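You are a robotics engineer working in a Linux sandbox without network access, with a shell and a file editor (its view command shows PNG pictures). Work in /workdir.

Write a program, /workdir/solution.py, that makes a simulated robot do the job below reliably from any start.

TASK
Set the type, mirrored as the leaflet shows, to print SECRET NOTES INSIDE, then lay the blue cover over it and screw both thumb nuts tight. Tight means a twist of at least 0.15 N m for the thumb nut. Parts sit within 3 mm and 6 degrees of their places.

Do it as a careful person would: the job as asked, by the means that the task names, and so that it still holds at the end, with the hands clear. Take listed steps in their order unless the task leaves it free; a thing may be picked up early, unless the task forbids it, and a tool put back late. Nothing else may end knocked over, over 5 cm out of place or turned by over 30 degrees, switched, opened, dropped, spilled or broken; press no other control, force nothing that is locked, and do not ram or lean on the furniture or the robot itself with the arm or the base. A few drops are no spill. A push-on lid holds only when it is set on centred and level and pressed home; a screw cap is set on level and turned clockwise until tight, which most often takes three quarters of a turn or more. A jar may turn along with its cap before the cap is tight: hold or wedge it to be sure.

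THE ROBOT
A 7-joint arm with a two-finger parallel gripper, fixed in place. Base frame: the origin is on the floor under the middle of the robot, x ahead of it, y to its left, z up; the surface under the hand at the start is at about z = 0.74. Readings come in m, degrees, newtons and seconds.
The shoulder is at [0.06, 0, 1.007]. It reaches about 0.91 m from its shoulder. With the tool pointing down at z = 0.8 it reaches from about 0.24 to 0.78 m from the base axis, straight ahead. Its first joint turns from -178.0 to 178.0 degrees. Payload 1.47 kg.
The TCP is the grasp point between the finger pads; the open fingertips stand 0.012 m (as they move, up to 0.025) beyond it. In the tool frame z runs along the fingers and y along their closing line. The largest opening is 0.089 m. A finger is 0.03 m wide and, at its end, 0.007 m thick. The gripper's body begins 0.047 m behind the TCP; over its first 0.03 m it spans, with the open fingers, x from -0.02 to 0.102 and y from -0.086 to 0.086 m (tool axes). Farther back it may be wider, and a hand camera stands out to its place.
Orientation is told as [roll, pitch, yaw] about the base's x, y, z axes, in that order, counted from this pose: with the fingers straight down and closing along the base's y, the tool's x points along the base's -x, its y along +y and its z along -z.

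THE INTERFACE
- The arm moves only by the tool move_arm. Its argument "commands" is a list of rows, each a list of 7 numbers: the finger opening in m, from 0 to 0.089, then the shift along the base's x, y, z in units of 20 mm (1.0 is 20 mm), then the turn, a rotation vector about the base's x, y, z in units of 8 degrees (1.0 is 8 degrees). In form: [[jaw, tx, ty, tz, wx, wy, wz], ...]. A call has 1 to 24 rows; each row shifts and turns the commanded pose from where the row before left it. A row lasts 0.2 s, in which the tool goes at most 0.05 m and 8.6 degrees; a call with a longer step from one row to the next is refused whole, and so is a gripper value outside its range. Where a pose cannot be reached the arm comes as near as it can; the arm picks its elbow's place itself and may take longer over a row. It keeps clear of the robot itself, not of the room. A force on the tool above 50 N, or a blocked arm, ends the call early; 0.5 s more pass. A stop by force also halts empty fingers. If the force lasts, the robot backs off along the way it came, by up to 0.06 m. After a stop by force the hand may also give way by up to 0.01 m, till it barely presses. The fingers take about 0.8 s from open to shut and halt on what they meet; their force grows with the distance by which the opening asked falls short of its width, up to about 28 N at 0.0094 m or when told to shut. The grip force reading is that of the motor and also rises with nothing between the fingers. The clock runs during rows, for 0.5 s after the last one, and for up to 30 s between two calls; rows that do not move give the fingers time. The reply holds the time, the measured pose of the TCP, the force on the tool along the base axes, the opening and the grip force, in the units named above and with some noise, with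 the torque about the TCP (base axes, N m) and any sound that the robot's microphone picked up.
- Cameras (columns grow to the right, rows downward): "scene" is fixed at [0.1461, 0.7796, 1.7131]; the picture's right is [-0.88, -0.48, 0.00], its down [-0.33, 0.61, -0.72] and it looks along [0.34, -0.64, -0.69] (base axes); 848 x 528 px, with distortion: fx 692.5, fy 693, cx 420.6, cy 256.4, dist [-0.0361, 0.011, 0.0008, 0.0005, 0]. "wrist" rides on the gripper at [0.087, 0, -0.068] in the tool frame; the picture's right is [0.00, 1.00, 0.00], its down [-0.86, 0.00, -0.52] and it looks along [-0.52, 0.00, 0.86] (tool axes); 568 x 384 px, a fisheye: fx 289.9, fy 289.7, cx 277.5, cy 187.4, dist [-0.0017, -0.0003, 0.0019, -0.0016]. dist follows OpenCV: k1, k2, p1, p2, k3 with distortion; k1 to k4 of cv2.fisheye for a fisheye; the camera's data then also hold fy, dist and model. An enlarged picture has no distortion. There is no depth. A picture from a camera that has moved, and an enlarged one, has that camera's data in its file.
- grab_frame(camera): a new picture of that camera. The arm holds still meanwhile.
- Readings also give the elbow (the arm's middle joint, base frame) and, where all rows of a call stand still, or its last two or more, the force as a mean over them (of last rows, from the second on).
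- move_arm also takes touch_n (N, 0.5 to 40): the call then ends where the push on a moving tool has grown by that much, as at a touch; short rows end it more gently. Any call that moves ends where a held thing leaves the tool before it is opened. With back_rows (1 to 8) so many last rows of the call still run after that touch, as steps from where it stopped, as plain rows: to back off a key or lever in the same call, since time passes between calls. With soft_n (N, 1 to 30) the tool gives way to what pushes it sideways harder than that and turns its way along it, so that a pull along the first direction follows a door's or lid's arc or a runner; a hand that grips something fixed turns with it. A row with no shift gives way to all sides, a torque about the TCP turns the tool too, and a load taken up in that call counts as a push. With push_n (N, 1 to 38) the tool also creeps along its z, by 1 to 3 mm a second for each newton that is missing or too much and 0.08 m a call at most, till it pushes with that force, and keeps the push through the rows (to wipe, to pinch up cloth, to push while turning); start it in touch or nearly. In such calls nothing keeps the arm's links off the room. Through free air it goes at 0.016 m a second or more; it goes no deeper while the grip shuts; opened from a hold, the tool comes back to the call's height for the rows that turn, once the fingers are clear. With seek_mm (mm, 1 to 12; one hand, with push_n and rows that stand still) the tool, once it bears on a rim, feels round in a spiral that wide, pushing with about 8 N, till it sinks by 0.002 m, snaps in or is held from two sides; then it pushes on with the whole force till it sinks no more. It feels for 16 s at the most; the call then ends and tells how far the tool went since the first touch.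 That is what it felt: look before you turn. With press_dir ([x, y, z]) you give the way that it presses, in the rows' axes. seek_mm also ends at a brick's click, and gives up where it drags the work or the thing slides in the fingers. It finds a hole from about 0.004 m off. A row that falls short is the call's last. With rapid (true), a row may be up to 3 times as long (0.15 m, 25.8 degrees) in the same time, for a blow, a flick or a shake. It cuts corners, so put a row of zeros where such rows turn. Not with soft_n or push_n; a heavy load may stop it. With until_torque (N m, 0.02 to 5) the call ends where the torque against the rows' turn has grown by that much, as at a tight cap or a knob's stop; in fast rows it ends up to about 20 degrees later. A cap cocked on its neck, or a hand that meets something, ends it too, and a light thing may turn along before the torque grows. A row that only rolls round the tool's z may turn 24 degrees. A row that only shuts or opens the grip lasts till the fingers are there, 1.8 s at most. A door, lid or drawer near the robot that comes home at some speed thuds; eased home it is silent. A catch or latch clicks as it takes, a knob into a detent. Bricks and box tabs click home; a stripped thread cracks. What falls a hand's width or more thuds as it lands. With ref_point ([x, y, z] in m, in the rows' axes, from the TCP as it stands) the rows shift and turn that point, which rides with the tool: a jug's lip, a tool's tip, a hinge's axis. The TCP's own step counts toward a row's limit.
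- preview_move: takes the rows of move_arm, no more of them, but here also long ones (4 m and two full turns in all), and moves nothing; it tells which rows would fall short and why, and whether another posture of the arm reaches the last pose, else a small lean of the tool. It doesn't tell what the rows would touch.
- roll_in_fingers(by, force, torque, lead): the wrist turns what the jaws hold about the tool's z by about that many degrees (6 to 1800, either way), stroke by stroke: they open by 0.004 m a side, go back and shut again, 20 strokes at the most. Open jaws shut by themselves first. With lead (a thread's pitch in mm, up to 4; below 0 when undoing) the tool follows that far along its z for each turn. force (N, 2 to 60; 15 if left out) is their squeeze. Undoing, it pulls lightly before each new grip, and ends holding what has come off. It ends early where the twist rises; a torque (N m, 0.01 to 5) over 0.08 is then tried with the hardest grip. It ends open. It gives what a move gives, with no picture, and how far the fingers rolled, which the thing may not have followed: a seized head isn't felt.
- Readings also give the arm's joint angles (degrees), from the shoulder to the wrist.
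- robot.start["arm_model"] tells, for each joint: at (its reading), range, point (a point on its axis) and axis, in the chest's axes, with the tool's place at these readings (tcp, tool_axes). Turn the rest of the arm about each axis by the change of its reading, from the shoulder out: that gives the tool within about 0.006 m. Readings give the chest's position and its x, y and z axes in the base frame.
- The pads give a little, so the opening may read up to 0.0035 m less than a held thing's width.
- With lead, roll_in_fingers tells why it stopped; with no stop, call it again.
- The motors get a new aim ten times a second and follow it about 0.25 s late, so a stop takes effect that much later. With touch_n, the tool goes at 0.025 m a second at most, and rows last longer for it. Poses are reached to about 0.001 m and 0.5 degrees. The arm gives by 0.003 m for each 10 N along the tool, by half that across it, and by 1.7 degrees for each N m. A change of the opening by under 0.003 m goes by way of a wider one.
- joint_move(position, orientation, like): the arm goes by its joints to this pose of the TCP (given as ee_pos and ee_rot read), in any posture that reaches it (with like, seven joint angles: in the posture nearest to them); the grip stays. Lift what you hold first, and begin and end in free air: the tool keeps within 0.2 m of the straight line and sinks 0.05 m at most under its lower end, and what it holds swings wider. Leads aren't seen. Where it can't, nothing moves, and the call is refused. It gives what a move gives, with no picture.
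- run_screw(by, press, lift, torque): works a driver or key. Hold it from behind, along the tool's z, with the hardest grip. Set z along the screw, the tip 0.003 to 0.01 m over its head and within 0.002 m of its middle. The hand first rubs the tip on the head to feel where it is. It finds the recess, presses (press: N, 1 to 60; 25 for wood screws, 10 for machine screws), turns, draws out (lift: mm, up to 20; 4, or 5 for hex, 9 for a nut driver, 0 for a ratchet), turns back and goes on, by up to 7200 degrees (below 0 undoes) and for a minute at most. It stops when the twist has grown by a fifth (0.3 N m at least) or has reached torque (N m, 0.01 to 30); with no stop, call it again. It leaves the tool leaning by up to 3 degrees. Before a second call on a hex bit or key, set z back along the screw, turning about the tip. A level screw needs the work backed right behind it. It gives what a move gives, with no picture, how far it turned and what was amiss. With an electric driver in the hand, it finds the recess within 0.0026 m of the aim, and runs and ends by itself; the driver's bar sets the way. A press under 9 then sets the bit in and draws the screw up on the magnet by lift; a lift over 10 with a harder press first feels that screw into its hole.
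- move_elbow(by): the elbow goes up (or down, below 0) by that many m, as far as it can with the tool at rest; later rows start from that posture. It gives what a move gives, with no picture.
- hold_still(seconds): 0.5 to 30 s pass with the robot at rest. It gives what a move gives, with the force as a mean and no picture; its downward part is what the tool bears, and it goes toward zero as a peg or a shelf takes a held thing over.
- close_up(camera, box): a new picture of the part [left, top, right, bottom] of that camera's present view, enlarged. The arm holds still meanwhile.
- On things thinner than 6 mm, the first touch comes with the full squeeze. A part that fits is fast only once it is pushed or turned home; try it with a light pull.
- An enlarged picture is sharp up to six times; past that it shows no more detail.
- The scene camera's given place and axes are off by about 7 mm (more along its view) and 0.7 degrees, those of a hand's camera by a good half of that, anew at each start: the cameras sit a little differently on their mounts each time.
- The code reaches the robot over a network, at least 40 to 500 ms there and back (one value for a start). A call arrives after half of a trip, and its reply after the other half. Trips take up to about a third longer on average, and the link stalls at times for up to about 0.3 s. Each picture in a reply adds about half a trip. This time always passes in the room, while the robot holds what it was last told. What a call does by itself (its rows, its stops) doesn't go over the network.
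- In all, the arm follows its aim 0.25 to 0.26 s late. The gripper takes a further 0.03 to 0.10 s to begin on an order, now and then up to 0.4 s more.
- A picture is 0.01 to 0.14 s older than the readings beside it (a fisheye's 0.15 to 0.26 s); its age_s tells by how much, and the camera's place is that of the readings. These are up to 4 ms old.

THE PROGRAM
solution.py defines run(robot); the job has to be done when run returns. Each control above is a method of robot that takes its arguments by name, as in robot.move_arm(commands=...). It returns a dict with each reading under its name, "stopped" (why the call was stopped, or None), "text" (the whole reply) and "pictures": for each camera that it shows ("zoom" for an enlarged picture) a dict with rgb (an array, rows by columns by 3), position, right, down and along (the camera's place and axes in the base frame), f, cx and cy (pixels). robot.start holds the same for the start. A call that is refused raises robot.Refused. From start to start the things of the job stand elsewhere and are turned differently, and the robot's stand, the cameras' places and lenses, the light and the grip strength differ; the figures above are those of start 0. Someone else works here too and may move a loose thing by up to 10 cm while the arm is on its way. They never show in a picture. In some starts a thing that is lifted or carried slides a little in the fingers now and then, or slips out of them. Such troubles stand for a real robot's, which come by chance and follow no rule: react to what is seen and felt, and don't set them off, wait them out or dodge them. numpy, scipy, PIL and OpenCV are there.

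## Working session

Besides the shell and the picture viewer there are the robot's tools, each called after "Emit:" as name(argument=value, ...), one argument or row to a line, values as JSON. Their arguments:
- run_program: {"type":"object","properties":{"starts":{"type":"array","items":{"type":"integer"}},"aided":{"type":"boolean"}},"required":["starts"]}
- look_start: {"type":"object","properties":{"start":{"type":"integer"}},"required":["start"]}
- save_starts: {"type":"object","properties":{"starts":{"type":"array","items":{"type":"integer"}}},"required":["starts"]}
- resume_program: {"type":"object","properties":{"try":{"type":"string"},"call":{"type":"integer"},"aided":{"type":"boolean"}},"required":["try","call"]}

Start 0 reads:
time: 0.0
ee_pos: [0.375, -0.3768, 1.0348]
ee_rot: [0.0, 0.0, 0.0]
contact_force: [0.1, 0.2, -0.5]
ft_torque: [-0.02, 0.0, 0.0]
width: 0.0888
finger_force: 0.1
joint angles: [-50.0, 2.3, -0.1, 103.0, 0.0, 74.6, 129.9]
elbow: [0.099, -0.0491, 1.2984]
chest position: [-0.0, 0.0, 1.0068]
chest axes: [[1.0, 0.0, 0.0], [0.0, 1.0, 0.0], [0.0, 0.0, 1.0]]
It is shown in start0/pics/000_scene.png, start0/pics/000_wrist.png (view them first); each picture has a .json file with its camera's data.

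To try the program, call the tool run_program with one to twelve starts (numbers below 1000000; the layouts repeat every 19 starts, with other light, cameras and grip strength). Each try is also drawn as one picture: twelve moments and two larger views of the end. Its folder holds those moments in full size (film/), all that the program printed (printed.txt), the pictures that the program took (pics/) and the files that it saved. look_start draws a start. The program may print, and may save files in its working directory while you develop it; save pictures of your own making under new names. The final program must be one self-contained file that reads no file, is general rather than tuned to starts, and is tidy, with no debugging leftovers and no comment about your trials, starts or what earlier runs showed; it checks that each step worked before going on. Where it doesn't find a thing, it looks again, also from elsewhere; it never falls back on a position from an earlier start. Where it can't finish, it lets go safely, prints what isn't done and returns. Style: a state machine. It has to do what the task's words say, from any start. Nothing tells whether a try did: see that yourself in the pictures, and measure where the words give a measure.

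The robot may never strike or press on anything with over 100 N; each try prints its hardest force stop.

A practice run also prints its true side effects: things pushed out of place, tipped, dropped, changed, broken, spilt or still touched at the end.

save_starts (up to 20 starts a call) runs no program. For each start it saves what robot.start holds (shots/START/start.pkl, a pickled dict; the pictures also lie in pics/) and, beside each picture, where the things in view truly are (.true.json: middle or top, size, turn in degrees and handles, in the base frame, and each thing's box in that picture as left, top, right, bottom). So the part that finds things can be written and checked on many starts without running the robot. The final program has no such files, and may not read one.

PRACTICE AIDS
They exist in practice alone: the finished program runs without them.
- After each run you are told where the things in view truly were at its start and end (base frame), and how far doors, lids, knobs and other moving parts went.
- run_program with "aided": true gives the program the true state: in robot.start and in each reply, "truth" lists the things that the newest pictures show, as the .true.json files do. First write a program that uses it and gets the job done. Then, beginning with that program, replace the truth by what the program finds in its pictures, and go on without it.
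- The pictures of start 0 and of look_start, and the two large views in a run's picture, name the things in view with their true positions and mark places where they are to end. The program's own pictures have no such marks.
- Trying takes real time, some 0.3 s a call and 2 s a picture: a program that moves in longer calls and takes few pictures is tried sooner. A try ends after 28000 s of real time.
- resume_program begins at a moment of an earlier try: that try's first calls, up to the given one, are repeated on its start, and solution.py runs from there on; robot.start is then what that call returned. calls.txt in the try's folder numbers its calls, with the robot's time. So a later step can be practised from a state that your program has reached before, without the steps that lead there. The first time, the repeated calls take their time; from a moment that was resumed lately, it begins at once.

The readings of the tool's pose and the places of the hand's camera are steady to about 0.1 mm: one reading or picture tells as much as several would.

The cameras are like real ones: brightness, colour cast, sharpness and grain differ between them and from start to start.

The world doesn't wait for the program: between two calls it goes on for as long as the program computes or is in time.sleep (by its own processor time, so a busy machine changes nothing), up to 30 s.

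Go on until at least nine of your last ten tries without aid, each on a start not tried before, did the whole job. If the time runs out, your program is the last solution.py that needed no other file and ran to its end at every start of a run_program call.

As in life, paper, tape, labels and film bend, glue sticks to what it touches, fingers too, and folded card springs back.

```bash
cd /workdir; ls -laR . | head -50; cat start0/pics/*.json; nproc; free -g; python3 -c "import cv2, scipy, numpy; print(cv2.__version__, scipy.__version__, numpy.__version__)"; pip list 2>/dev/null
```

```text
.:
total 16
drwxr-xr-x  4 agent agent 4096 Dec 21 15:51 .
drwxr-xr-x 22 root  root  4096 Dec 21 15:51 ..
drwxr-xr-x  2 agent agent 4096 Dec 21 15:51 pics
drwxr-xr-x  3 agent agent 4096 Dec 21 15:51 start0

./pics:
total 8
drwxr-xr-x 2 agent agent 4096 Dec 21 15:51 .
drwxr-xr-x 4 agent agent 4096 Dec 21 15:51 ..

./start0:
total 12
drwxr-xr-x 3 agent agent 4096 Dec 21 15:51 .
drwxr-xr-x 4 agent agent 4096 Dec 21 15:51 ..
drwxr-xr-x 2 agent agent 4096 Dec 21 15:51 pics

./start0/pics:
total 872
drwxr-xr-x 2 agent agent   4096 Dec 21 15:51 .
drwxr-xr-x 3 agent agent   4096 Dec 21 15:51 ..
-rw-r--r-- 1 agent agent    276 Jan  1  1970 000_scene.json
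-rw-r--r-- 1 agent agent 575431 Jan  1  1970 000_scene.png
-rw-r--r-- 1 agent agent    275 Jan  1  1970 000_wrist.json
-rw-r--r-- 1 agent agent 297490 Jan  1  1970 000_wrist.png
{"position": [0.1461, 0.7796, 1.7131], "right": [-0.8796, -0.4757, 0.0], "down": [-0.3288, 0.6079, -0.7227], "along": [0.3438, -0.6357, -0.6911], "f": 692.5, "cx": 420.6, "cy": 256.4, "fy": 693.0, "dist": [-0.0361, 0.011, 0.0008, 0.0005, 0], "model": "radial", "age_s": 0.055}{"position": [0.288, -0.3768, 1.1027], "right": [-0.0003, 1.0, -0.0013], "down": [0.8558, 0.0009, 0.5172], "along": [0.5172, -0.0008, -0.8558], "f": 289.9, "cx": 277.5, "cy": 187.4, "fy": 289.7, "dist": [-0.0017, -0.0003, 0.0019, -0.0016], "model": "fisheye", "age_s": 0.207}2
               total        used        free      shared  buff/cache   available
Mem:               3           0           3           0           0           3
Swap:              0           0           0
4.12.0 1.16.1 2.3.5
```

View /workdir/start0/pics/000_scene.png

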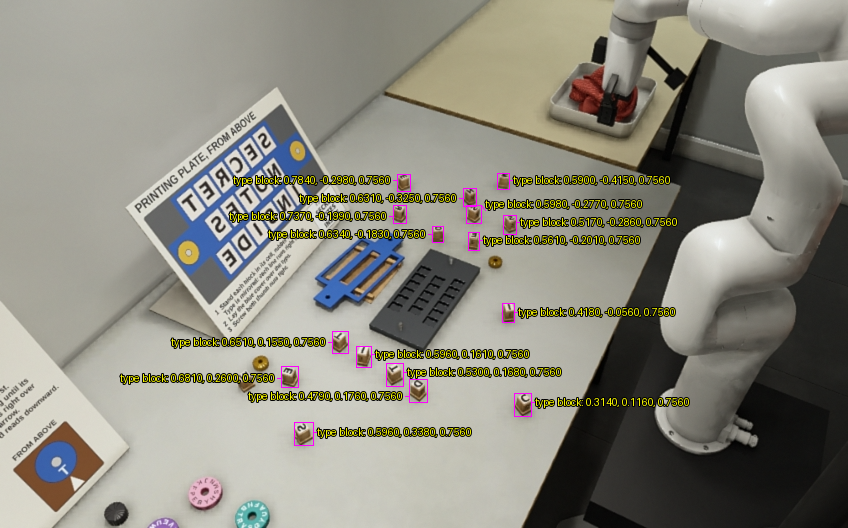

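View /workdir/start0/pics/000_wrist.png

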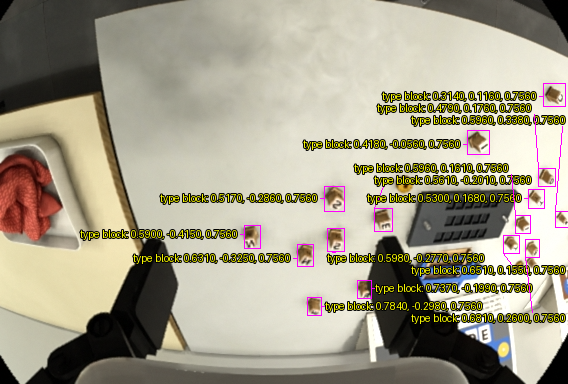

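Emit:
save_starts(
  starts=[0,1,2,3,4,5,6,7,8,9,10,11,12,13,14,15,16,17,18],
)

```text
shots/0: start.pkl, pics/000_scene.true.json, pics/000_wrist.true.json
shots/1: start.pkl, pics/000_scene.true.json, pics/000_wrist.true.json
shots/2: start.pkl, pics/000_scene.true.json, pics/000_wrist.true.json
shots/3: start.pkl, pics/000_scene.true.json, pics/000_wrist.true.json
shots/4: start.pkl, pics/000_scene.true.json, pics/000_wrist.true.json
shots/5: start.pkl, pics/000_scene.true.json, pics/000_wrist.true.json
shots/6: start.pkl, pics/000_scene.true.json, pics/000_wrist.true.json
shots/7: start.pkl, pics/000_scene.true.json, pics/000_wrist.true.json
shots/8: start.pkl, pics/000_scene.true.json, pics/000_wrist.true.json
shots/9: start.pkl, pics/000_scene.true.json, pics/000_wrist.true.json
shots/10: start.pkl, pics/000_scene.true.json, pics/000_wrist.true.json
shots/11: start.pkl, pics/000_scene.true.json, pics/000_wrist.true.json
shots/12: start.pkl, pics/000_scene.true.json, pics/000_wrist.true.json
shots/13: start.pkl, pics/000_scene.true.json, pics/000_wrist.true.json
shots/14: start.pkl, pics/000_scene.true.json, pics/000_wrist.true.json
shots/15: start.pkl, pics/000_scene.true.json, pics/000_wrist.true.json
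shots/16: start.pkl, pics/000_scene.true.json, pics/000_wrist.true.json
shots/17: start.pkl, pics/000_scene.true.json, pics/000_wrist.true.json
shots/18: start.pkl, pics/000_scene.true.json, pics/000_wrist.true.json
```

Emit:
look_start(
  start=1,
)

```text
time: 0.0
ee_pos: [0.4475, -0.119, 0.9972]
ee_rot: [0.0, 0.0, 0.0]
contact_force: [0.1, 0.0, -0.2]
ft_torque: [0.05, 0.03, -0.03]
width: 0.0892
finger_force: 0.1
joint angles: [-102.2, -46.9, 64.7, 122.8, 41.7, 83.8, 127.6]
elbow: [0.1469, 0.1834, 1.2226]
chest position: [-0.0001, -0.0001, 1.0069]
chest axes: [[1.0, -0.0002, 0.0], [0.0002, 1.0, 0.0], [0.0, 0.0, 1.0]]
pictures: runs/002_start1/pics/000_scene.png, runs/002_start1/pics/000_wrist.png
```

```bash
cd /workdir; ls shots/0 shots/0/pics; cat shots/0/pics/000_scene.true.json; python3 -c "
import pickle
d=pickle.load(open('shots/0/start.pkl','rb'))
for k,v in d.items():
    if k=='pictures':
        for c,p in v.items():
            print(c,{kk:(vv if kk!='rgb' else vv.shape) for kk,vv in p.items()})
    else: print(k,v)
"
```

```text
shots/0:
pics
start.pkl

shots/0/pics:
000_scene.json
000_scene.png
000_scene.true.json
000_wrist.json
000_wrist.png
000_wrist.true.json
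{"time_s": 0.0, "things": [{"name": "type block", "centre": [0.598, -0.277, 0.756], "size": [0.019, 0.023, 0.032], "yaw": 78.0, "tilt": 0, "foot_top_z": [0.74, 0.771], "box": [466, 205, 481, 223]}, {"name": "type block", "centre": [0.784, -0.298, 0.756], "size": [0.019, 0.023, 0.032], "yaw": -27.0, "tilt": 0, "foot_top_z": [0.74, 0.771], "box": [397, 174, 410, 191]}, {"name": "type block", "centre": [0.314, 0.116, 0.756], "size": [0.019, 0.023, 0.032], "yaw": 59.0, "tilt": 0, "foot_top_z": [0.74, 0.771], "box": [514, 393, 531, 416]}, {"name": "type block", "centre": [0.737, -0.199, 0.756], "size": [0.019, 0.023, 0.032], "yaw": 88.0, "tilt": 0, "foot_top_z": [0.74, 0.771], "box": [393, 205, 406, 223]}, {"name": "type block", "centre": [0.561, -0.201, 0.756], "size": [0.019, 0.023, 0.032], "yaw": -162.0, "tilt": 0, "foot_top_z": [0.74, 0.771], "box": [468, 232, 479, 250]}, {"name": "type block", "centre": [0.53, 0.168, 0.756], "size": [0.019, 0.023, 0.032], "yaw": -27.0, "tilt": 0, "foot_top_z": [0.74, 0.771], "box": [386, 363, 403, 386]}, {"name": "type block", "centre": [0.59, -0.415, 0.756], "size": [0.019, 0.023, 0.032], "yaw": 105.0, "tilt": 0, "foot_top_z": [0.74, 0.771], "box": [497, 173, 509, 189]}, {"name": "type block", "centre": [0.634, -0.183, 0.756], "size": [0.019, 0.023, 0.032], "yaw": 121.0, "tilt": 0, "foot_top_z": [0.74, 0.771], "box": [432, 226, 443, 242]}, {"name": "type block", "centre": [0.651, 0.155, 0.756], "size": [0.019, 0.023, 0.032], "yaw": -9.0, "tilt": 0, "foot_top_z": [0.74, 0.771], "box": [332, 331, 348, 353]}, {"name": "type block", "centre": [0.681, 0.26, 0.756], "size": [0.019, 0.023, 0.032], "yaw": -79.0, "tilt": 0, "foot_top_z": [0.74, 0.771], "box": [281, 366, 298, 387]}, {"name": "type block", "centre": [0.517, -0.286, 0.756], "size":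 [0.019, 0.023, 0.032], "yaw": -123.0, "tilt": 0, "foot_top_z": [0.74, 0.771], "box": [503, 215, 516, 234]}, {"name": "type block", "centre": [0.596, 0.161, 0.756], "size": [0.019, 0.023, 0.032], "yaw": 16.0, "tilt": 0, "foot_top_z": [0.74, 0.771], "box": [356, 346, 371, 367]}, {"name": "type block", "centre": [0.631, -0.325, 0.756], "size": [0.019, 0.023, 0.032], "yaw": 61.0, "tilt": 0, "foot_top_z": [0.74, 0.771], "box": [463, 188, 476, 206]}, {"name": "type block", "centre": [0.596, 0.338, 0.756], "size": [0.019, 0.023, 0.032], "yaw": -25.0, "tilt": 0, "foot_top_z": [0.74, 0.771], "box": [294, 422, 313, 445]}, {"name": "type block", "centre": [0.418, -0.056, 0.756], "size": [0.019, 0.023, 0.032], "yaw": -143.0, "tilt": 0, "foot_top_z": [0.74, 0.771], "box": [502, 303, 514, 322]}, {"name": "type block", "centre": [0.479, 0.176, 0.756], "size": [0.019, 0.023, 0.032], "yaw": -101.0, "tilt": 0, "foot_top_z": [0.74, 0.771], "box": [409, 379, 427, 402]}]}stopped None
text time: 0.0
ee_pos: [0.375, -0.3768, 1.0348]
ee_rot: [0.0, 0.0, 0.0]
contact_force: [0.1, 0.2, -0.5]
ft_torque: [-0.02, 0.0, 0.0]
width: 0.0888
finger_force: 0.1
joint angles: [-50.0, 2.3, -0.1, 103.0, 0.0, 74.6, 129.9]
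elbow: [0.099, -0.0491, 1.2984]
chest position: [-0.0, 0.0, 1.0068]
chest axes: [[1.0, 0.0, 0.0], [0.0, 1.0, 0.0], [0.0, 0.0, 1.0]]
time 0.0
ee_pos [0.375, -0.3768, 1.0348]
ee_rot [0.0, 0.0, 0.0]
contact_force [0.1, 0.2, -0.5]
ft_torque [-0.02, 0.0, 0.0]
width 0.0888
finger_force 0.1
joint angles [-50.0, 2.3, -0.1, 103.0, 0.0, 74.6, 129.9]
elbow [0.099, -0.0491, 1.2984]
chest position [-0.0, 0.0, 1.0068]
chest axes [[1.0, 0.0, 0.0], [0.0, 1.0, 0.0], [0.0, 0.0, 1.0]]
scene {'position': array([0.1461, 0.7796, 1.7131]), 'right': array([-0.8796, -0.4757,  0.    ]), 'down': array([-0.3288,  0.6079, -0.7227]), 'along': array([ 0.3438, -0.6357, -0.6911]), 'f': 692.5, 'cx': 420.6, 'cy': 256.4, 'fy': 693.0, 'dist': array([-0.0361,  0.011 ,  0.0008,  0.0005,  0.    ]), 'model': 'radial', 'age_s': 0.055, 'rgb': (528, 848, 3)}
wrist {'position': array([ 0.288 , -0.3768,  1.1027]), 'right': array([-3.0e-04,  1.0e+00, -1.3e-03]), 'down': array([0.8558, 0.0009, 0.5172]), 'along': array([ 5.172e-01, -8.000e-04, -8.558e-01]), 'f': 289.9, 'cx': 277.5, 'cy': 187.4, 'fy': 289.7, 'dist': array([-0.0017, -0.0003,  0.0019, -0.0016]), 'model': 'fisheye', 'age_s': 0.207, 'rgb': (384, 568, 3)}
arm_model {'at': [-49.97, 2.31, -0.14, 103.04, 0.0, 74.65, 129.89], 'range': [[-175.0, 175.0], [-116.0, 118.0], [-175.0, 175.0], [-3.0, 181.0], [-175.0, 175.0], [-95.0, 178.0], [-175.0, 175.0]], 'point': [[0.06, 0.0, 0.0], [0.06, 0.0, 0.0], [0.0676, -0.0091, 0.2928], [0.1013, -0.0493, 0.2906], [0.3262, -0.3184, 0.2747], [0.3262, -0.3184, 0.2747], [0.375, -0.3768, 0.1777]], 'axis': [[0.0, 0.0, 1.0], [0.7657, 0.6432, 0.0], [0.026, -0.0309, 0.9992], [0.7672, 0.6414, -0.0001], [0.6185, -0.7399, -0.2648], [0.7672, 0.6414, 0.0], [0.0, -0.0001, -1.0]], 'slides': [False, False, False, False, False, False, False], 'tcp':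 [0.375, -0.3768, 0.0279], 'tool_axes': [[-1.0, 0.0, 0.0], [0.0, 1.0, -0.0001], [0.0, -0.0001, -1.0]]}
```

View /workdir/shots/0/pics/000_scene.png

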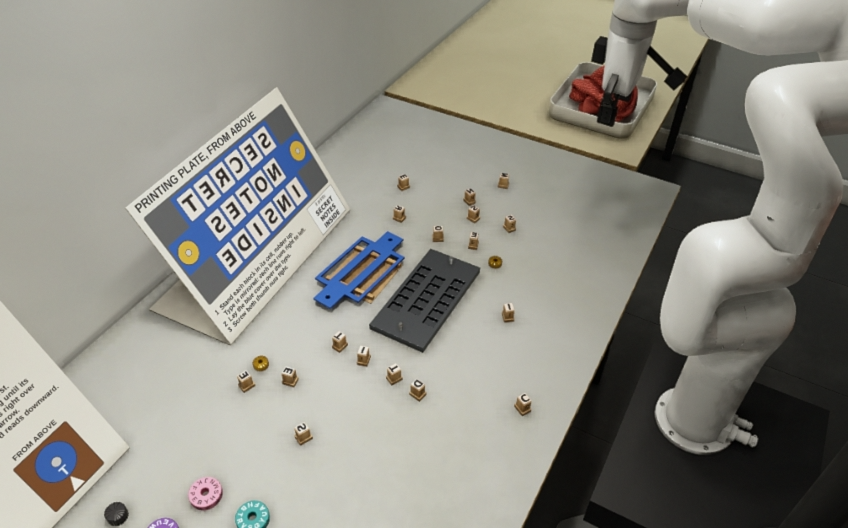

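View /workdir/runs/002_start1/pics/000_scene.png

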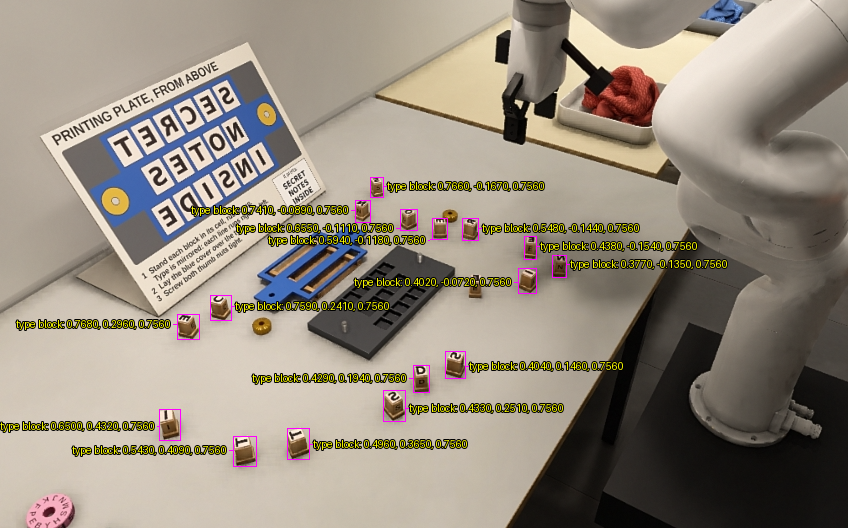

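```bash
cd /workdir; mkdir -p dev; python3 -c "
from PIL import Image
for name,rng in (('a',range(2,8)),('b',range(8,14)),('c',range(14,19))):
    W=Image.new('RGB',(848*2,528*3))
    for k,i in enumerate(rng):
        W.paste(Image.open(f'shots/{i}/pics/000_scene.png'),((k%2)*848,(k//2)*528))
    W.save(f'dev/scenes_{name}.png')
import json,pickle
for i in range(19):
    t=json.load(open(f'shots/{i}/pics/000_scene.true.json'))['things']
    t2=json.load(open(f'shots/{i}/pics/000_wrist.true.json'))['things']
    d=pickle.load(open(f'shots/{i}/start.pkl','rb'))
    import numpy as np
    c=np.array([x['centre'] for x in t])
    print(i,len(t),len(t2),set(x['name'] for x in t+t2),d['ee_pos'],d['ee_rot'],d['chest position'],c.min(0),c.max(0),'r',np.hypot(c[:,0],c[:,1]).min().round(3),np.hypot(c[:,0],c[:,1]).max().round(3), set(x['tilt'] for x in t), set(tuple(x['size']) for x in t))
    D=np.linalg.norm(c[:,None]-c[None],axis=2)+np.eye(len(c))
    print('   mindist',D.min().round(3), d['joint angles'], d['pictures']['scene']['position'], d['pictures']['scene']['f'], d['pictures']['wrist']['f'],d['pictures']['wrist']['rgb'].shape,d['pictures']['wrist']['model'])
"
```

```text
0 16 16 {'type block'} [0.375, -0.3768, 1.0348] [0.0, 0.0, 0.0] [-0.0, 0.0, 1.0068] [ 0.314 -0.415  0.756] [0.784 0.338 0.756] r 0.335 0.839 {0} {(0.019, 0.023, 0.032)}
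   mindist 0.052 [-50.0, 2.3, -0.1, 103.0, 0.0, 74.6, 129.9] [0.1461 0.7796 1.7131] 692.5 289.9 (384, 568, 3) fisheye
1 16 16 {'type block'} [0.4475, -0.119, 0.9972] [0.0, 0.0, 0.0] [-0.0001, -0.0001, 1.0069] [ 0.377 -0.167  0.756] [0.768 0.432 0.756] r 0.4 0.823 {0} {(0.019, 0.023, 0.032)}
   mindist 0.053 [-102.2, -46.9, 64.7, 122.8, 41.7, 83.8, 127.6] [0.0825 0.7201 1.4371] 692.5 289.9 (384, 568, 3) fisheye
2 16 16 {'type block'} [0.434, -0.1606, 1.0203] [0.0, 0.0, 0.0] [0.0, -0.0001, 1.0071] [ 0.353 -0.256  0.756] [0.745 0.439 0.756] r 0.364 0.774 {0} {(0.019, 0.023, 0.032)}
   mindist 0.052 [-37.5, -14.0, 12.9, 122.4, 3.3, 71.3, 153.9] [0.2399 0.6735 1.5504] 566.5 289.9 (384, 568, 3) fisheye
3 16 16 {'type block'} [0.4269, 0.0951, 1.0053] [0.0, 0.0, 0.0] [-0.0, -0.0002, 1.007] [ 0.383 -0.209  0.756] [0.734 0.419 0.756] r 0.394 0.782 {0} {(0.019, 0.023, 0.032)}
   mindist 0.047 [88.4, -42.3, -57.1, 127.2, -34.9, 81.0, -134.3] [ 0.3925 -0.6373  1.3413] 637.3 289.9 (384, 568, 3) fisheye
4 16 16 {'type block'} [0.4876, -0.0347, 1.0835] [0.0, 0.0, 0.0] [-0.0001, 0.0001, 1.0069] [ 0.355 -0.429  0.756] [0.737 0.284 0.756] r 0.418 0.797 {0} {(0.019, 0.023, 0.032)}
   mindist 0.055 [84.1, -37.7, -64.2, 106.0, -33.5, 92.2, -155.9] [ 0.1255 -0.6684  1.8797] 692.5 289.9 (384, 568, 3) fisheye
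5 16 16 {'type block'} [0.4591, -0.0595, 1.0836] [0.0, 0.0, 0.0] [-0.0001, 0.0003, 1.0067] [ 0.317 -0.356  0.756] [0.74  0.287 0.756] r 0.317 0.761 {0} {(0.019, 0.023, 0.032)}
   mindist 0.065 [-94.8, -43.7, 58.5, 110.2, 36.2, 95.1, 138.6] [ 0.1884 -0.6719  1.4628] 671.6 289.9 (384, 568, 3) fisheye
6 16 16 {'type block'} [0.4558, -0.082, 0.9792] [0.0, 0.0, 0.1] [-0.0002, -0.0001, 1.0071] [ 0.356 -0.456  0.756] [0.747 0.259 0.756] r 0.376 0.797 {0} {(0.019, 0.023, 0.032)}
   mindist 0.045 [-100.4, -53.6, 66.3, 124.6, 47.7, 86.0, 128.7] [ 0.2617 -0.6879  1.5233] 528.9 289.9 (384, 568, 3) fisheye
7 16 16 {'type block'} [0.4596, -0.0555, 1.0016] [0.0, 0.0, 0.0] [-0.0001, -0.0002, 1.0069] [ 0.406 -0.269  0.756] [0.788 0.475 0.756] r 0.407 0.804 {0} {(0.019, 0.023, 0.032)}
   mindist 0.054 [-95.8, -51.6, 64.1, 122.1, 44.9, 87.8, 133.8] [-0.1795  0.8479  1.5743] 692.5 289.9 (384, 568, 3) fisheye
8 16 16 {'type block'} [0.4628, -0.0081, 0.9833] [0.0, 0.0, 0.0] [0.0001, -0.0, 1.0069] [ 0.386 -0.306  0.756] [0.772 0.271 0.756] r 0.387 0.803 {0} {(0.019, 0.023, 0.032)}
   mindist 0.048 [85.6, 61.8, -115.2, 123.4, 53.0, 93.1, 134.7] [ 0.3824 -0.7306  1.3438] 625.2 289.9 (384, 568, 3) fisheye
9 16 16 {'type block'} [0.4529, -0.0956, 1.0275] [0.0, 0.0, 0.0] [0.0001, 0.0001, 1.0071] [ 0.339 -0.373  0.756] [0.733 0.303 0.756] r 0.341 0.783 {0} {(0.019, 0.023, 0.032)}
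   mindist 0.052 [-99.6, -47.1, 62.1, 118.7, 40.3, 88.5, 131.2] [0.1504 0.9388 1.5615] 692.5 289.9 (384, 568, 3) fisheye
10 16 16 {'type block'} [0.4187, 0.1972, 1.0393] [0.0, 0.0, 0.0] [-0.0001, 0.0001, 1.0071] [ 0.365 -0.295  0.756] [0.721 0.45  0.756] r 0.414 0.814 {0} {(0.019, 0.023, 0.032)}
   mindist 0.065 [69.4, -17.0, -35.5, 119.0, -10.1, 75.2, -142.3] [ 0.2681 -0.6468  1.4127] 598.0 289.9 (384, 568, 3) fisheye
11 16 16 {'type block'} [0.4059, -0.2225, 1.0352] [0.0, 0.0, 0.0] [-0.0, 0.0002, 1.007] [ 0.383 -0.262  0.756] [0.796 0.399 0.756] r 0.393 0.809 {0} {(0.019, 0.023, 0.032)}
   mindist 0.051 [-41.1, -13.2, 7.5, 119.5, 1.8, 73.7, 145.7] [0.3444 0.647  1.5549] 533.0 289.9 (384, 568, 3) fisheye
12 16 16 {'type block'} [0.4606, -0.0447, 0.9866] [0.0, 0.0, 0.0] [0.0, -0.0002, 1.0069] [ 0.37  -0.291  0.756] [0.81  0.365 0.756] r 0.383 0.822 {0} {(0.019, 0.023, 0.032)}
   mindist 0.052 [-92.9, -50.2, 65.5, 124.2, 44.6, 84.5, 136.1] [0.0902 0.5543 1.5223] 659.1 289.9 (384, 568, 3) fisheye
13 16 16 {'type block'} [0.443, -0.0334, 1.015] [0.0, 0.0, 0.0] [0.0002, 0.0, 1.007] [ 0.359 -0.268  0.756] [0.68  0.465 0.756] r 0.366 0.699 {0} {(0.019, 0.023, 0.032)}
   mindist 0.055 [77.0, -49.5, -59.3, 124.0, -40.9, 87.6, -148.5] [ 0.1955 -0.6207  1.4066] 658.0 289.9 (384, 568, 3) fisheye
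14 16 16 {'type block'} [0.411, 0.2123, 1.0759] [0.0, 0.0, 0.0] [-0.0001, 0.0, 1.0069] [ 0.411 -0.448  0.756] [0.81  0.167 0.756] r 0.426 0.852 {0} {(0.019, 0.023, 0.032)}
   mindist 0.045 [58.8, -14.7, -23.9, 112.9, -6.0, 80.6, -143.5] [ 0.2188 -0.6089  1.5154] 635.6 289.9 (384, 568, 3) fisheye
15 16 16 {'type block'} [0.4512, -0.1046, 1.0314] [0.0, 0.0, 0.0] [0.0, -0.0, 1.0069] [ 0.366 -0.059  0.756] [0.757 0.6   0.756] r 0.392 0.874 {0} {(0.019, 0.023, 0.032)}
   mindist 0.053 [-98.9, -44.2, 61.6, 118.4, 37.9, 87.1, 131.9] [-0.0683  0.8692  1.8614] 692.5 289.9 (384, 568, 3) fisheye
16 16 16 {'type block'} [0.4139, 0.1642, 1.0104] [0.0, 0.0, 0.0] [0.0, -0.0001, 1.0071] [ 0.399 -0.377  0.756] [0.86  0.31  0.756] r 0.417 0.875 {0} {(0.019, 0.023, 0.032)}
   mindist 0.059 [72.7, -23.2, -41.3, 126.5, -15.8, 72.0, -141.2] [-0.1036 -0.7909  1.658 ] 692.5 289.9 (384, 568, 3) fisheye
17 16 16 {'type block'} [0.4575, 0.0707, 1.0224] [0.0, 0.0, -0.1] [0.0, 0.0, 1.007] [ 0.389 -0.289  0.756] [0.826 0.386 0.756] r 0.458 0.894 {0} {(0.019, 0.023, 0.032)}
   mindist 0.052 [92.5, -43.2, -61.9, 120.1, -37.3, 85.0, -137.4] [0.2687 0.8091 1.3766] 617.6 289.9 (384, 568, 3) fisheye
18 16 16 {'type block'} [0.4498, -0.1091, 1.0039] [0.0, 0.0, 0.0] [0.0, 0.0, 1.0071] [ 0.414 -0.26   0.756] [0.813 0.399 0.756] r 0.435 0.837 {0} {(0.019, 0.023, 0.032)}
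   mindist 0.06 [-101.0, -47.2, 64.1, 122.0, 41.5, 85.0, 129.0] [0.1547 0.906  1.8092] 692.5 289.9 (384, 568, 3) fisheye
```

View /workdir/dev/scenes_a.png

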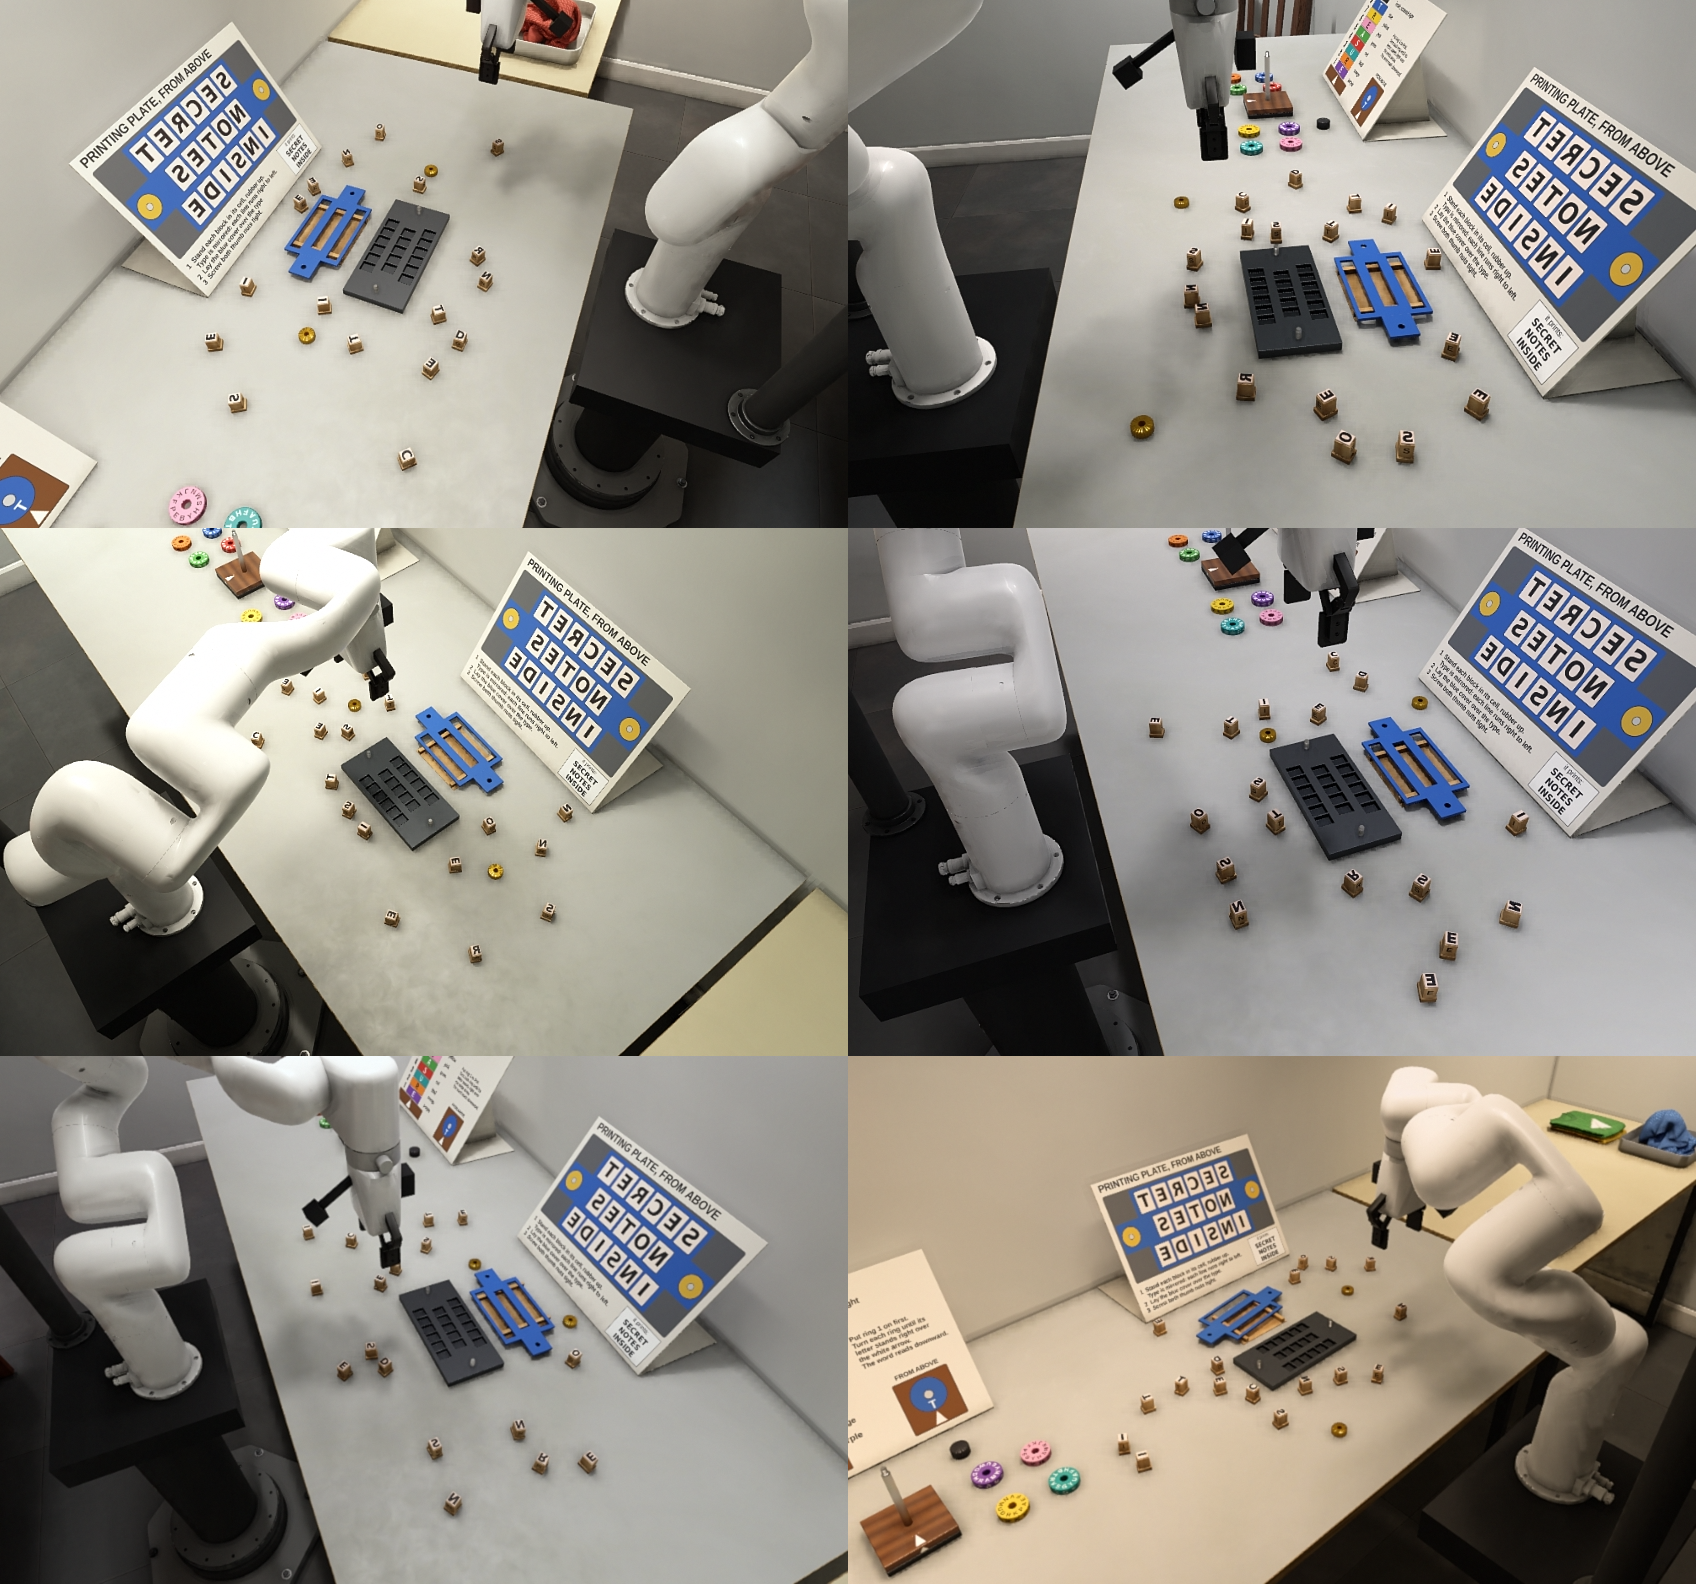

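View /workdir/dev/scenes_b.png

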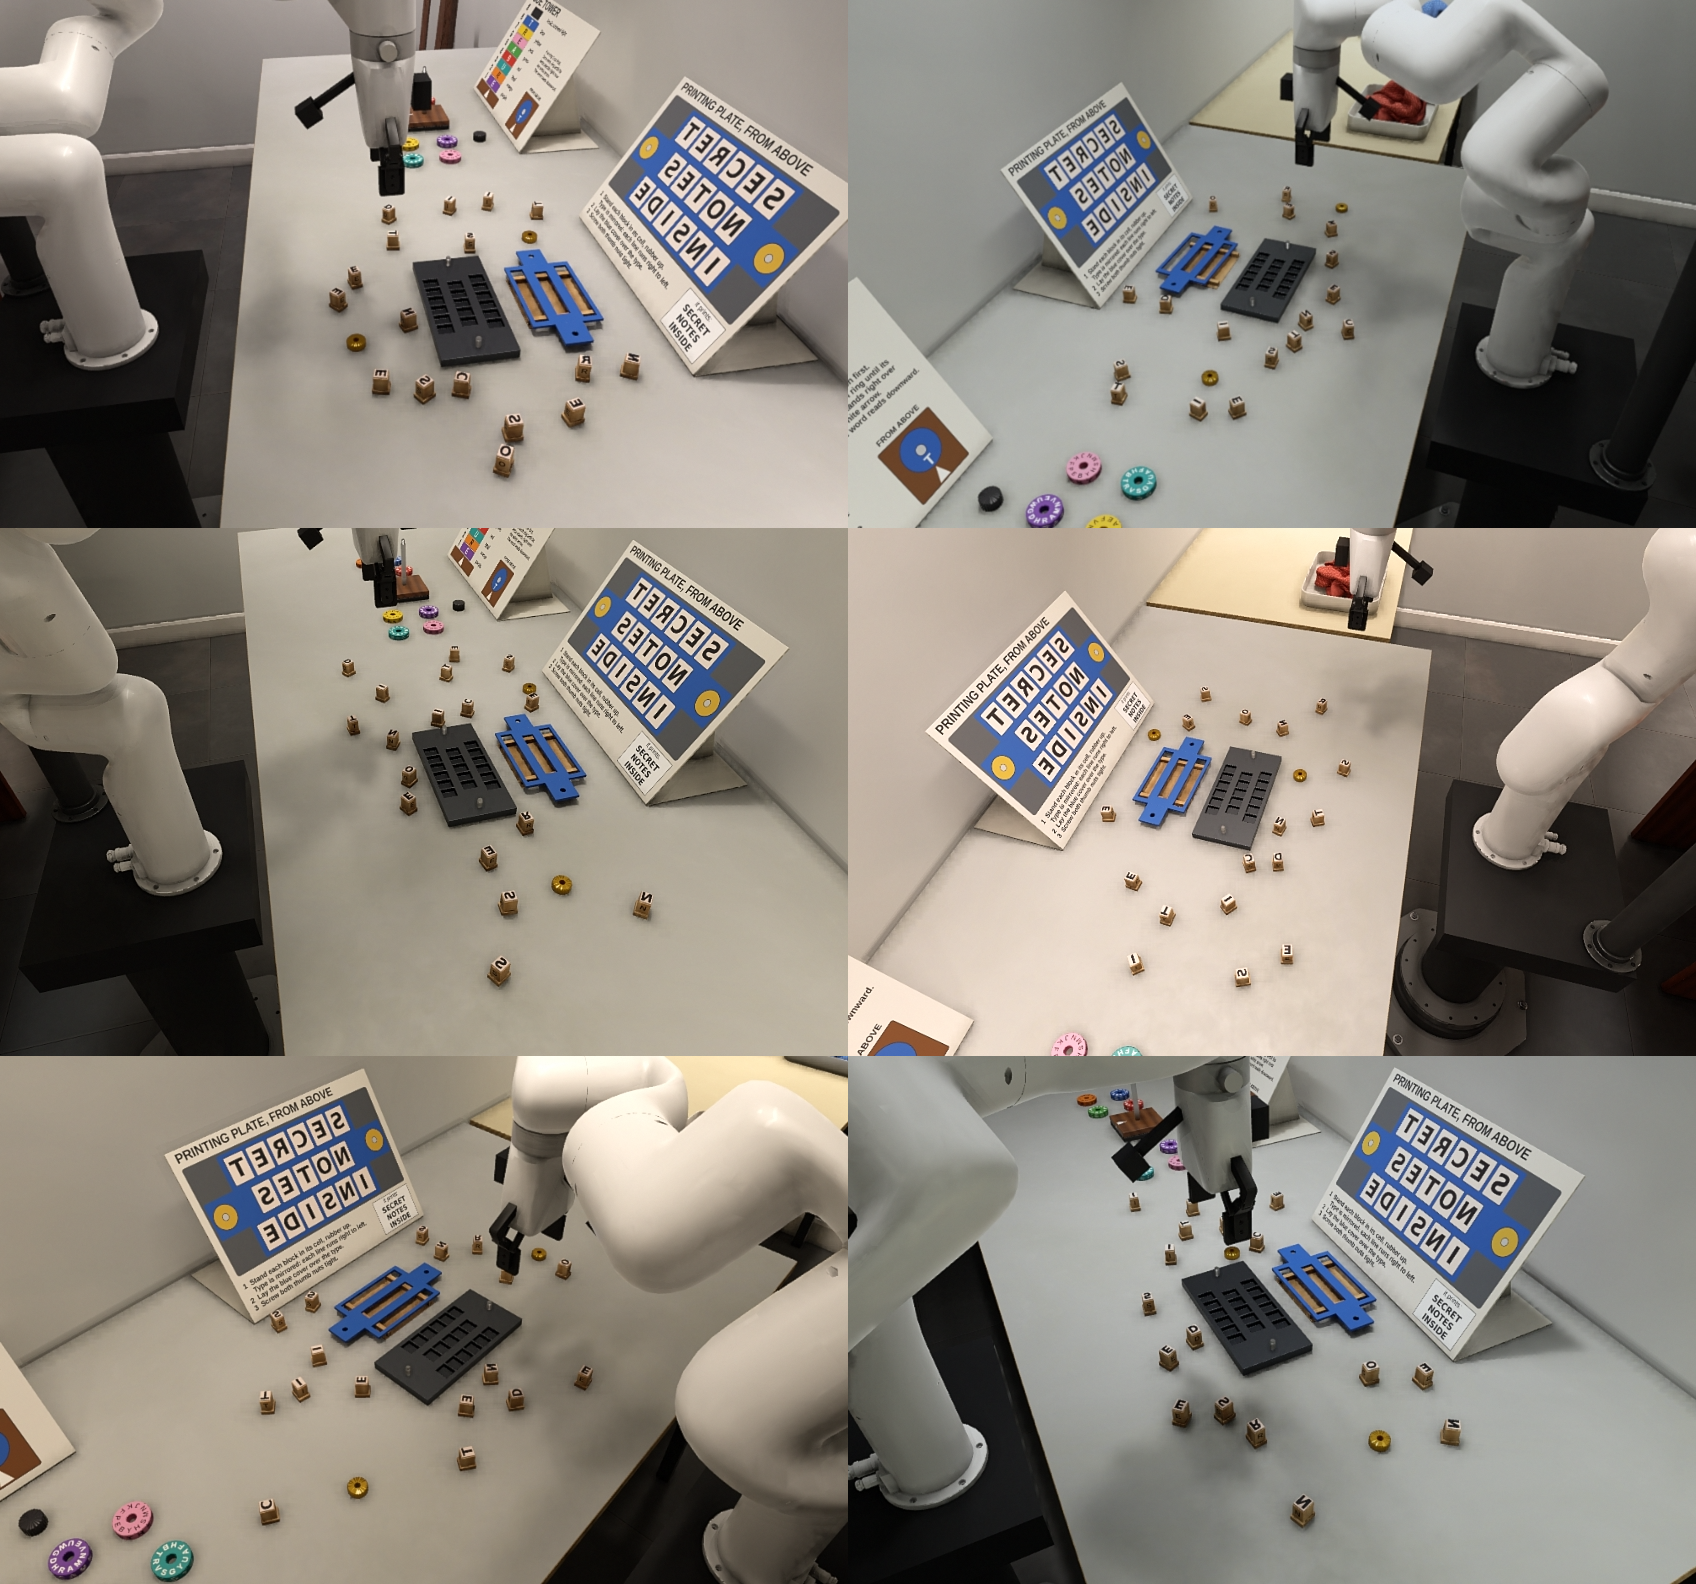

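View /workdir/dev/scenes_c.png

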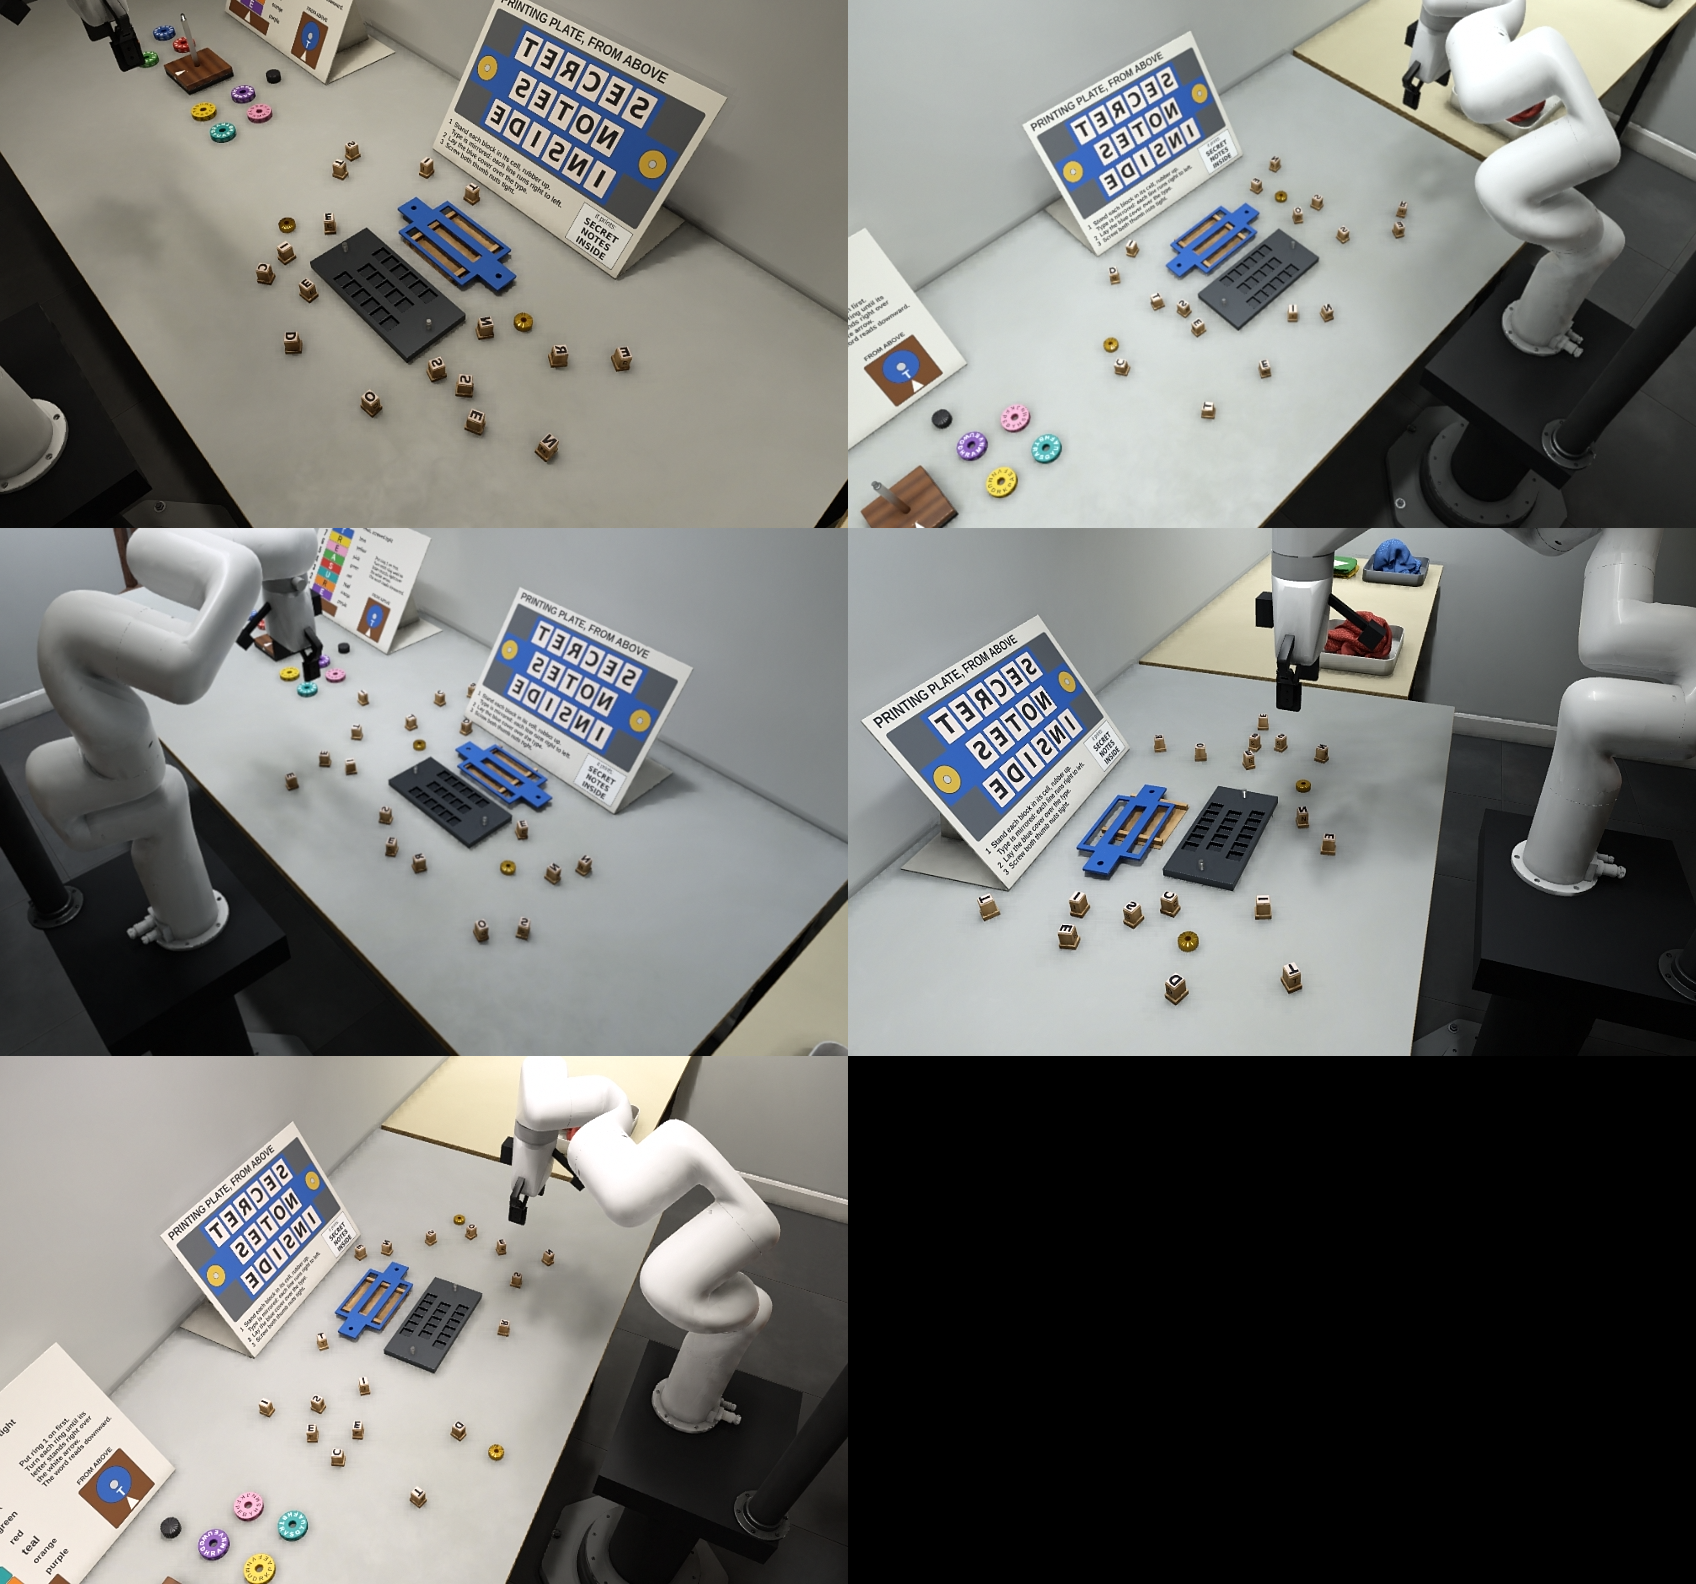

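```bash
cd /workdir; cat > dev/explib.py <<'EOF'
import numpy as np, time, pickle
from scipy.spatial.transform import Rotation as Rot
R0=np.diag([-1.,1.,-1.])
def rot_of(r): return Rot.from_euler('xyz',r['ee_rot'],degrees=True)
class Arm:
    def __init__(s,robot):
        s.r=robot; s.last=robot.start; s.p=np.array(robot.start['ee_pos'],float); s.R=rot_of(robot.start); s.jaw=0.089
    def rows(s,p,R,jaw,step=0.04,ang=8.0):
        d=np.array(p)-s.p; w=np.degrees((R*s.R.inv()).as_rotvec())
        n=max(1,int(np.ceil(max(np.linalg.norm(d)/step,np.linalg.norm(w)/ang))))
        return [[jaw,*(d/n/0.02),*(w/n/8)] for _ in range(n)]
    def go(s,p,rpy=(0,0,0),jaw=None,step=0.04,verbose=True,**kw):
        if jaw is not None: s.jaw=jaw
        R=Rot.from_euler('xyz',rpy,degrees=True) if not isinstance(rpy,Rot) else rpy
        rows=[[float(x) for x in r] for r in s.rows(p,R,s.jaw,step)]
        for i in range(0,len(rows),24):
            t=time.time()
            s.last=s.r.move_arm(commands=rows[i:i+24],**kw)
            if verbose: print('go',np.round(p,4),rpy,'dt',round(time.time()-t,2),list(s.last['pictures']),s.last['stopped'],'\n',s.last['text'])
        s.p=np.array(p,float); s.R=R
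        return s.last
EOF
cat dev/explib.py > solution.py; cat >> solution.py <<'EOF'
def run(robot):
    a=Arm(robot)
    print([m for m in dir(robot) if not m.startswith('_')])
    r=robot.close_up(camera='scene',box=[120,80,360,350]); print(r['text']); print({k:(v if k!='rgb' else v.shape) for k,v in r['pictures']['zoom'].items()})
    r=robot.close_up(camera='scene',box=[305,220,490,360])
    r=robot.close_up(camera='scene',box=[230,320,440,450])
    a.go([0.56,-0.02,0.95])
    r=robot.grab_frame(camera='wrist'); print(r['text'])
    r=robot.close_up(camera='wrist',box=[140,80,420,270]); print({k:(v if k!='rgb' else v.shape) for k,v in r['pictures']['zoom'].items()})
    a.go([0.56,-0.02,0.85])
    r=robot.grab_frame(camera='wrist')
    r=robot.close_up(camera='wrist',box=[140,80,420,270])
    r=robot.close_up(camera='wrist',box=[230,150,325,214]); print({k:(v if k!='rgb' else v.shape) for k,v in r['pictures']['zoom'].items()})
    a.go([0.67,-0.02,0.86])
    r=robot.grab_frame(camera='wrist')
    r=robot.close_up(camera='wrist',box=[100,60,460,300])
    a.go([0.596,0.161,0.86])
    a.go([0.596,0.161,0.81])
    r=robot.grab_frame(camera='wrist')
    r=robot.close_up(camera='wrist',box=[200,180,360,300])
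    r=robot.preview_move(commands=[[0.089,15,0,0,0,0,0]]); print(r)
EOF
```

```text
(no output)
```

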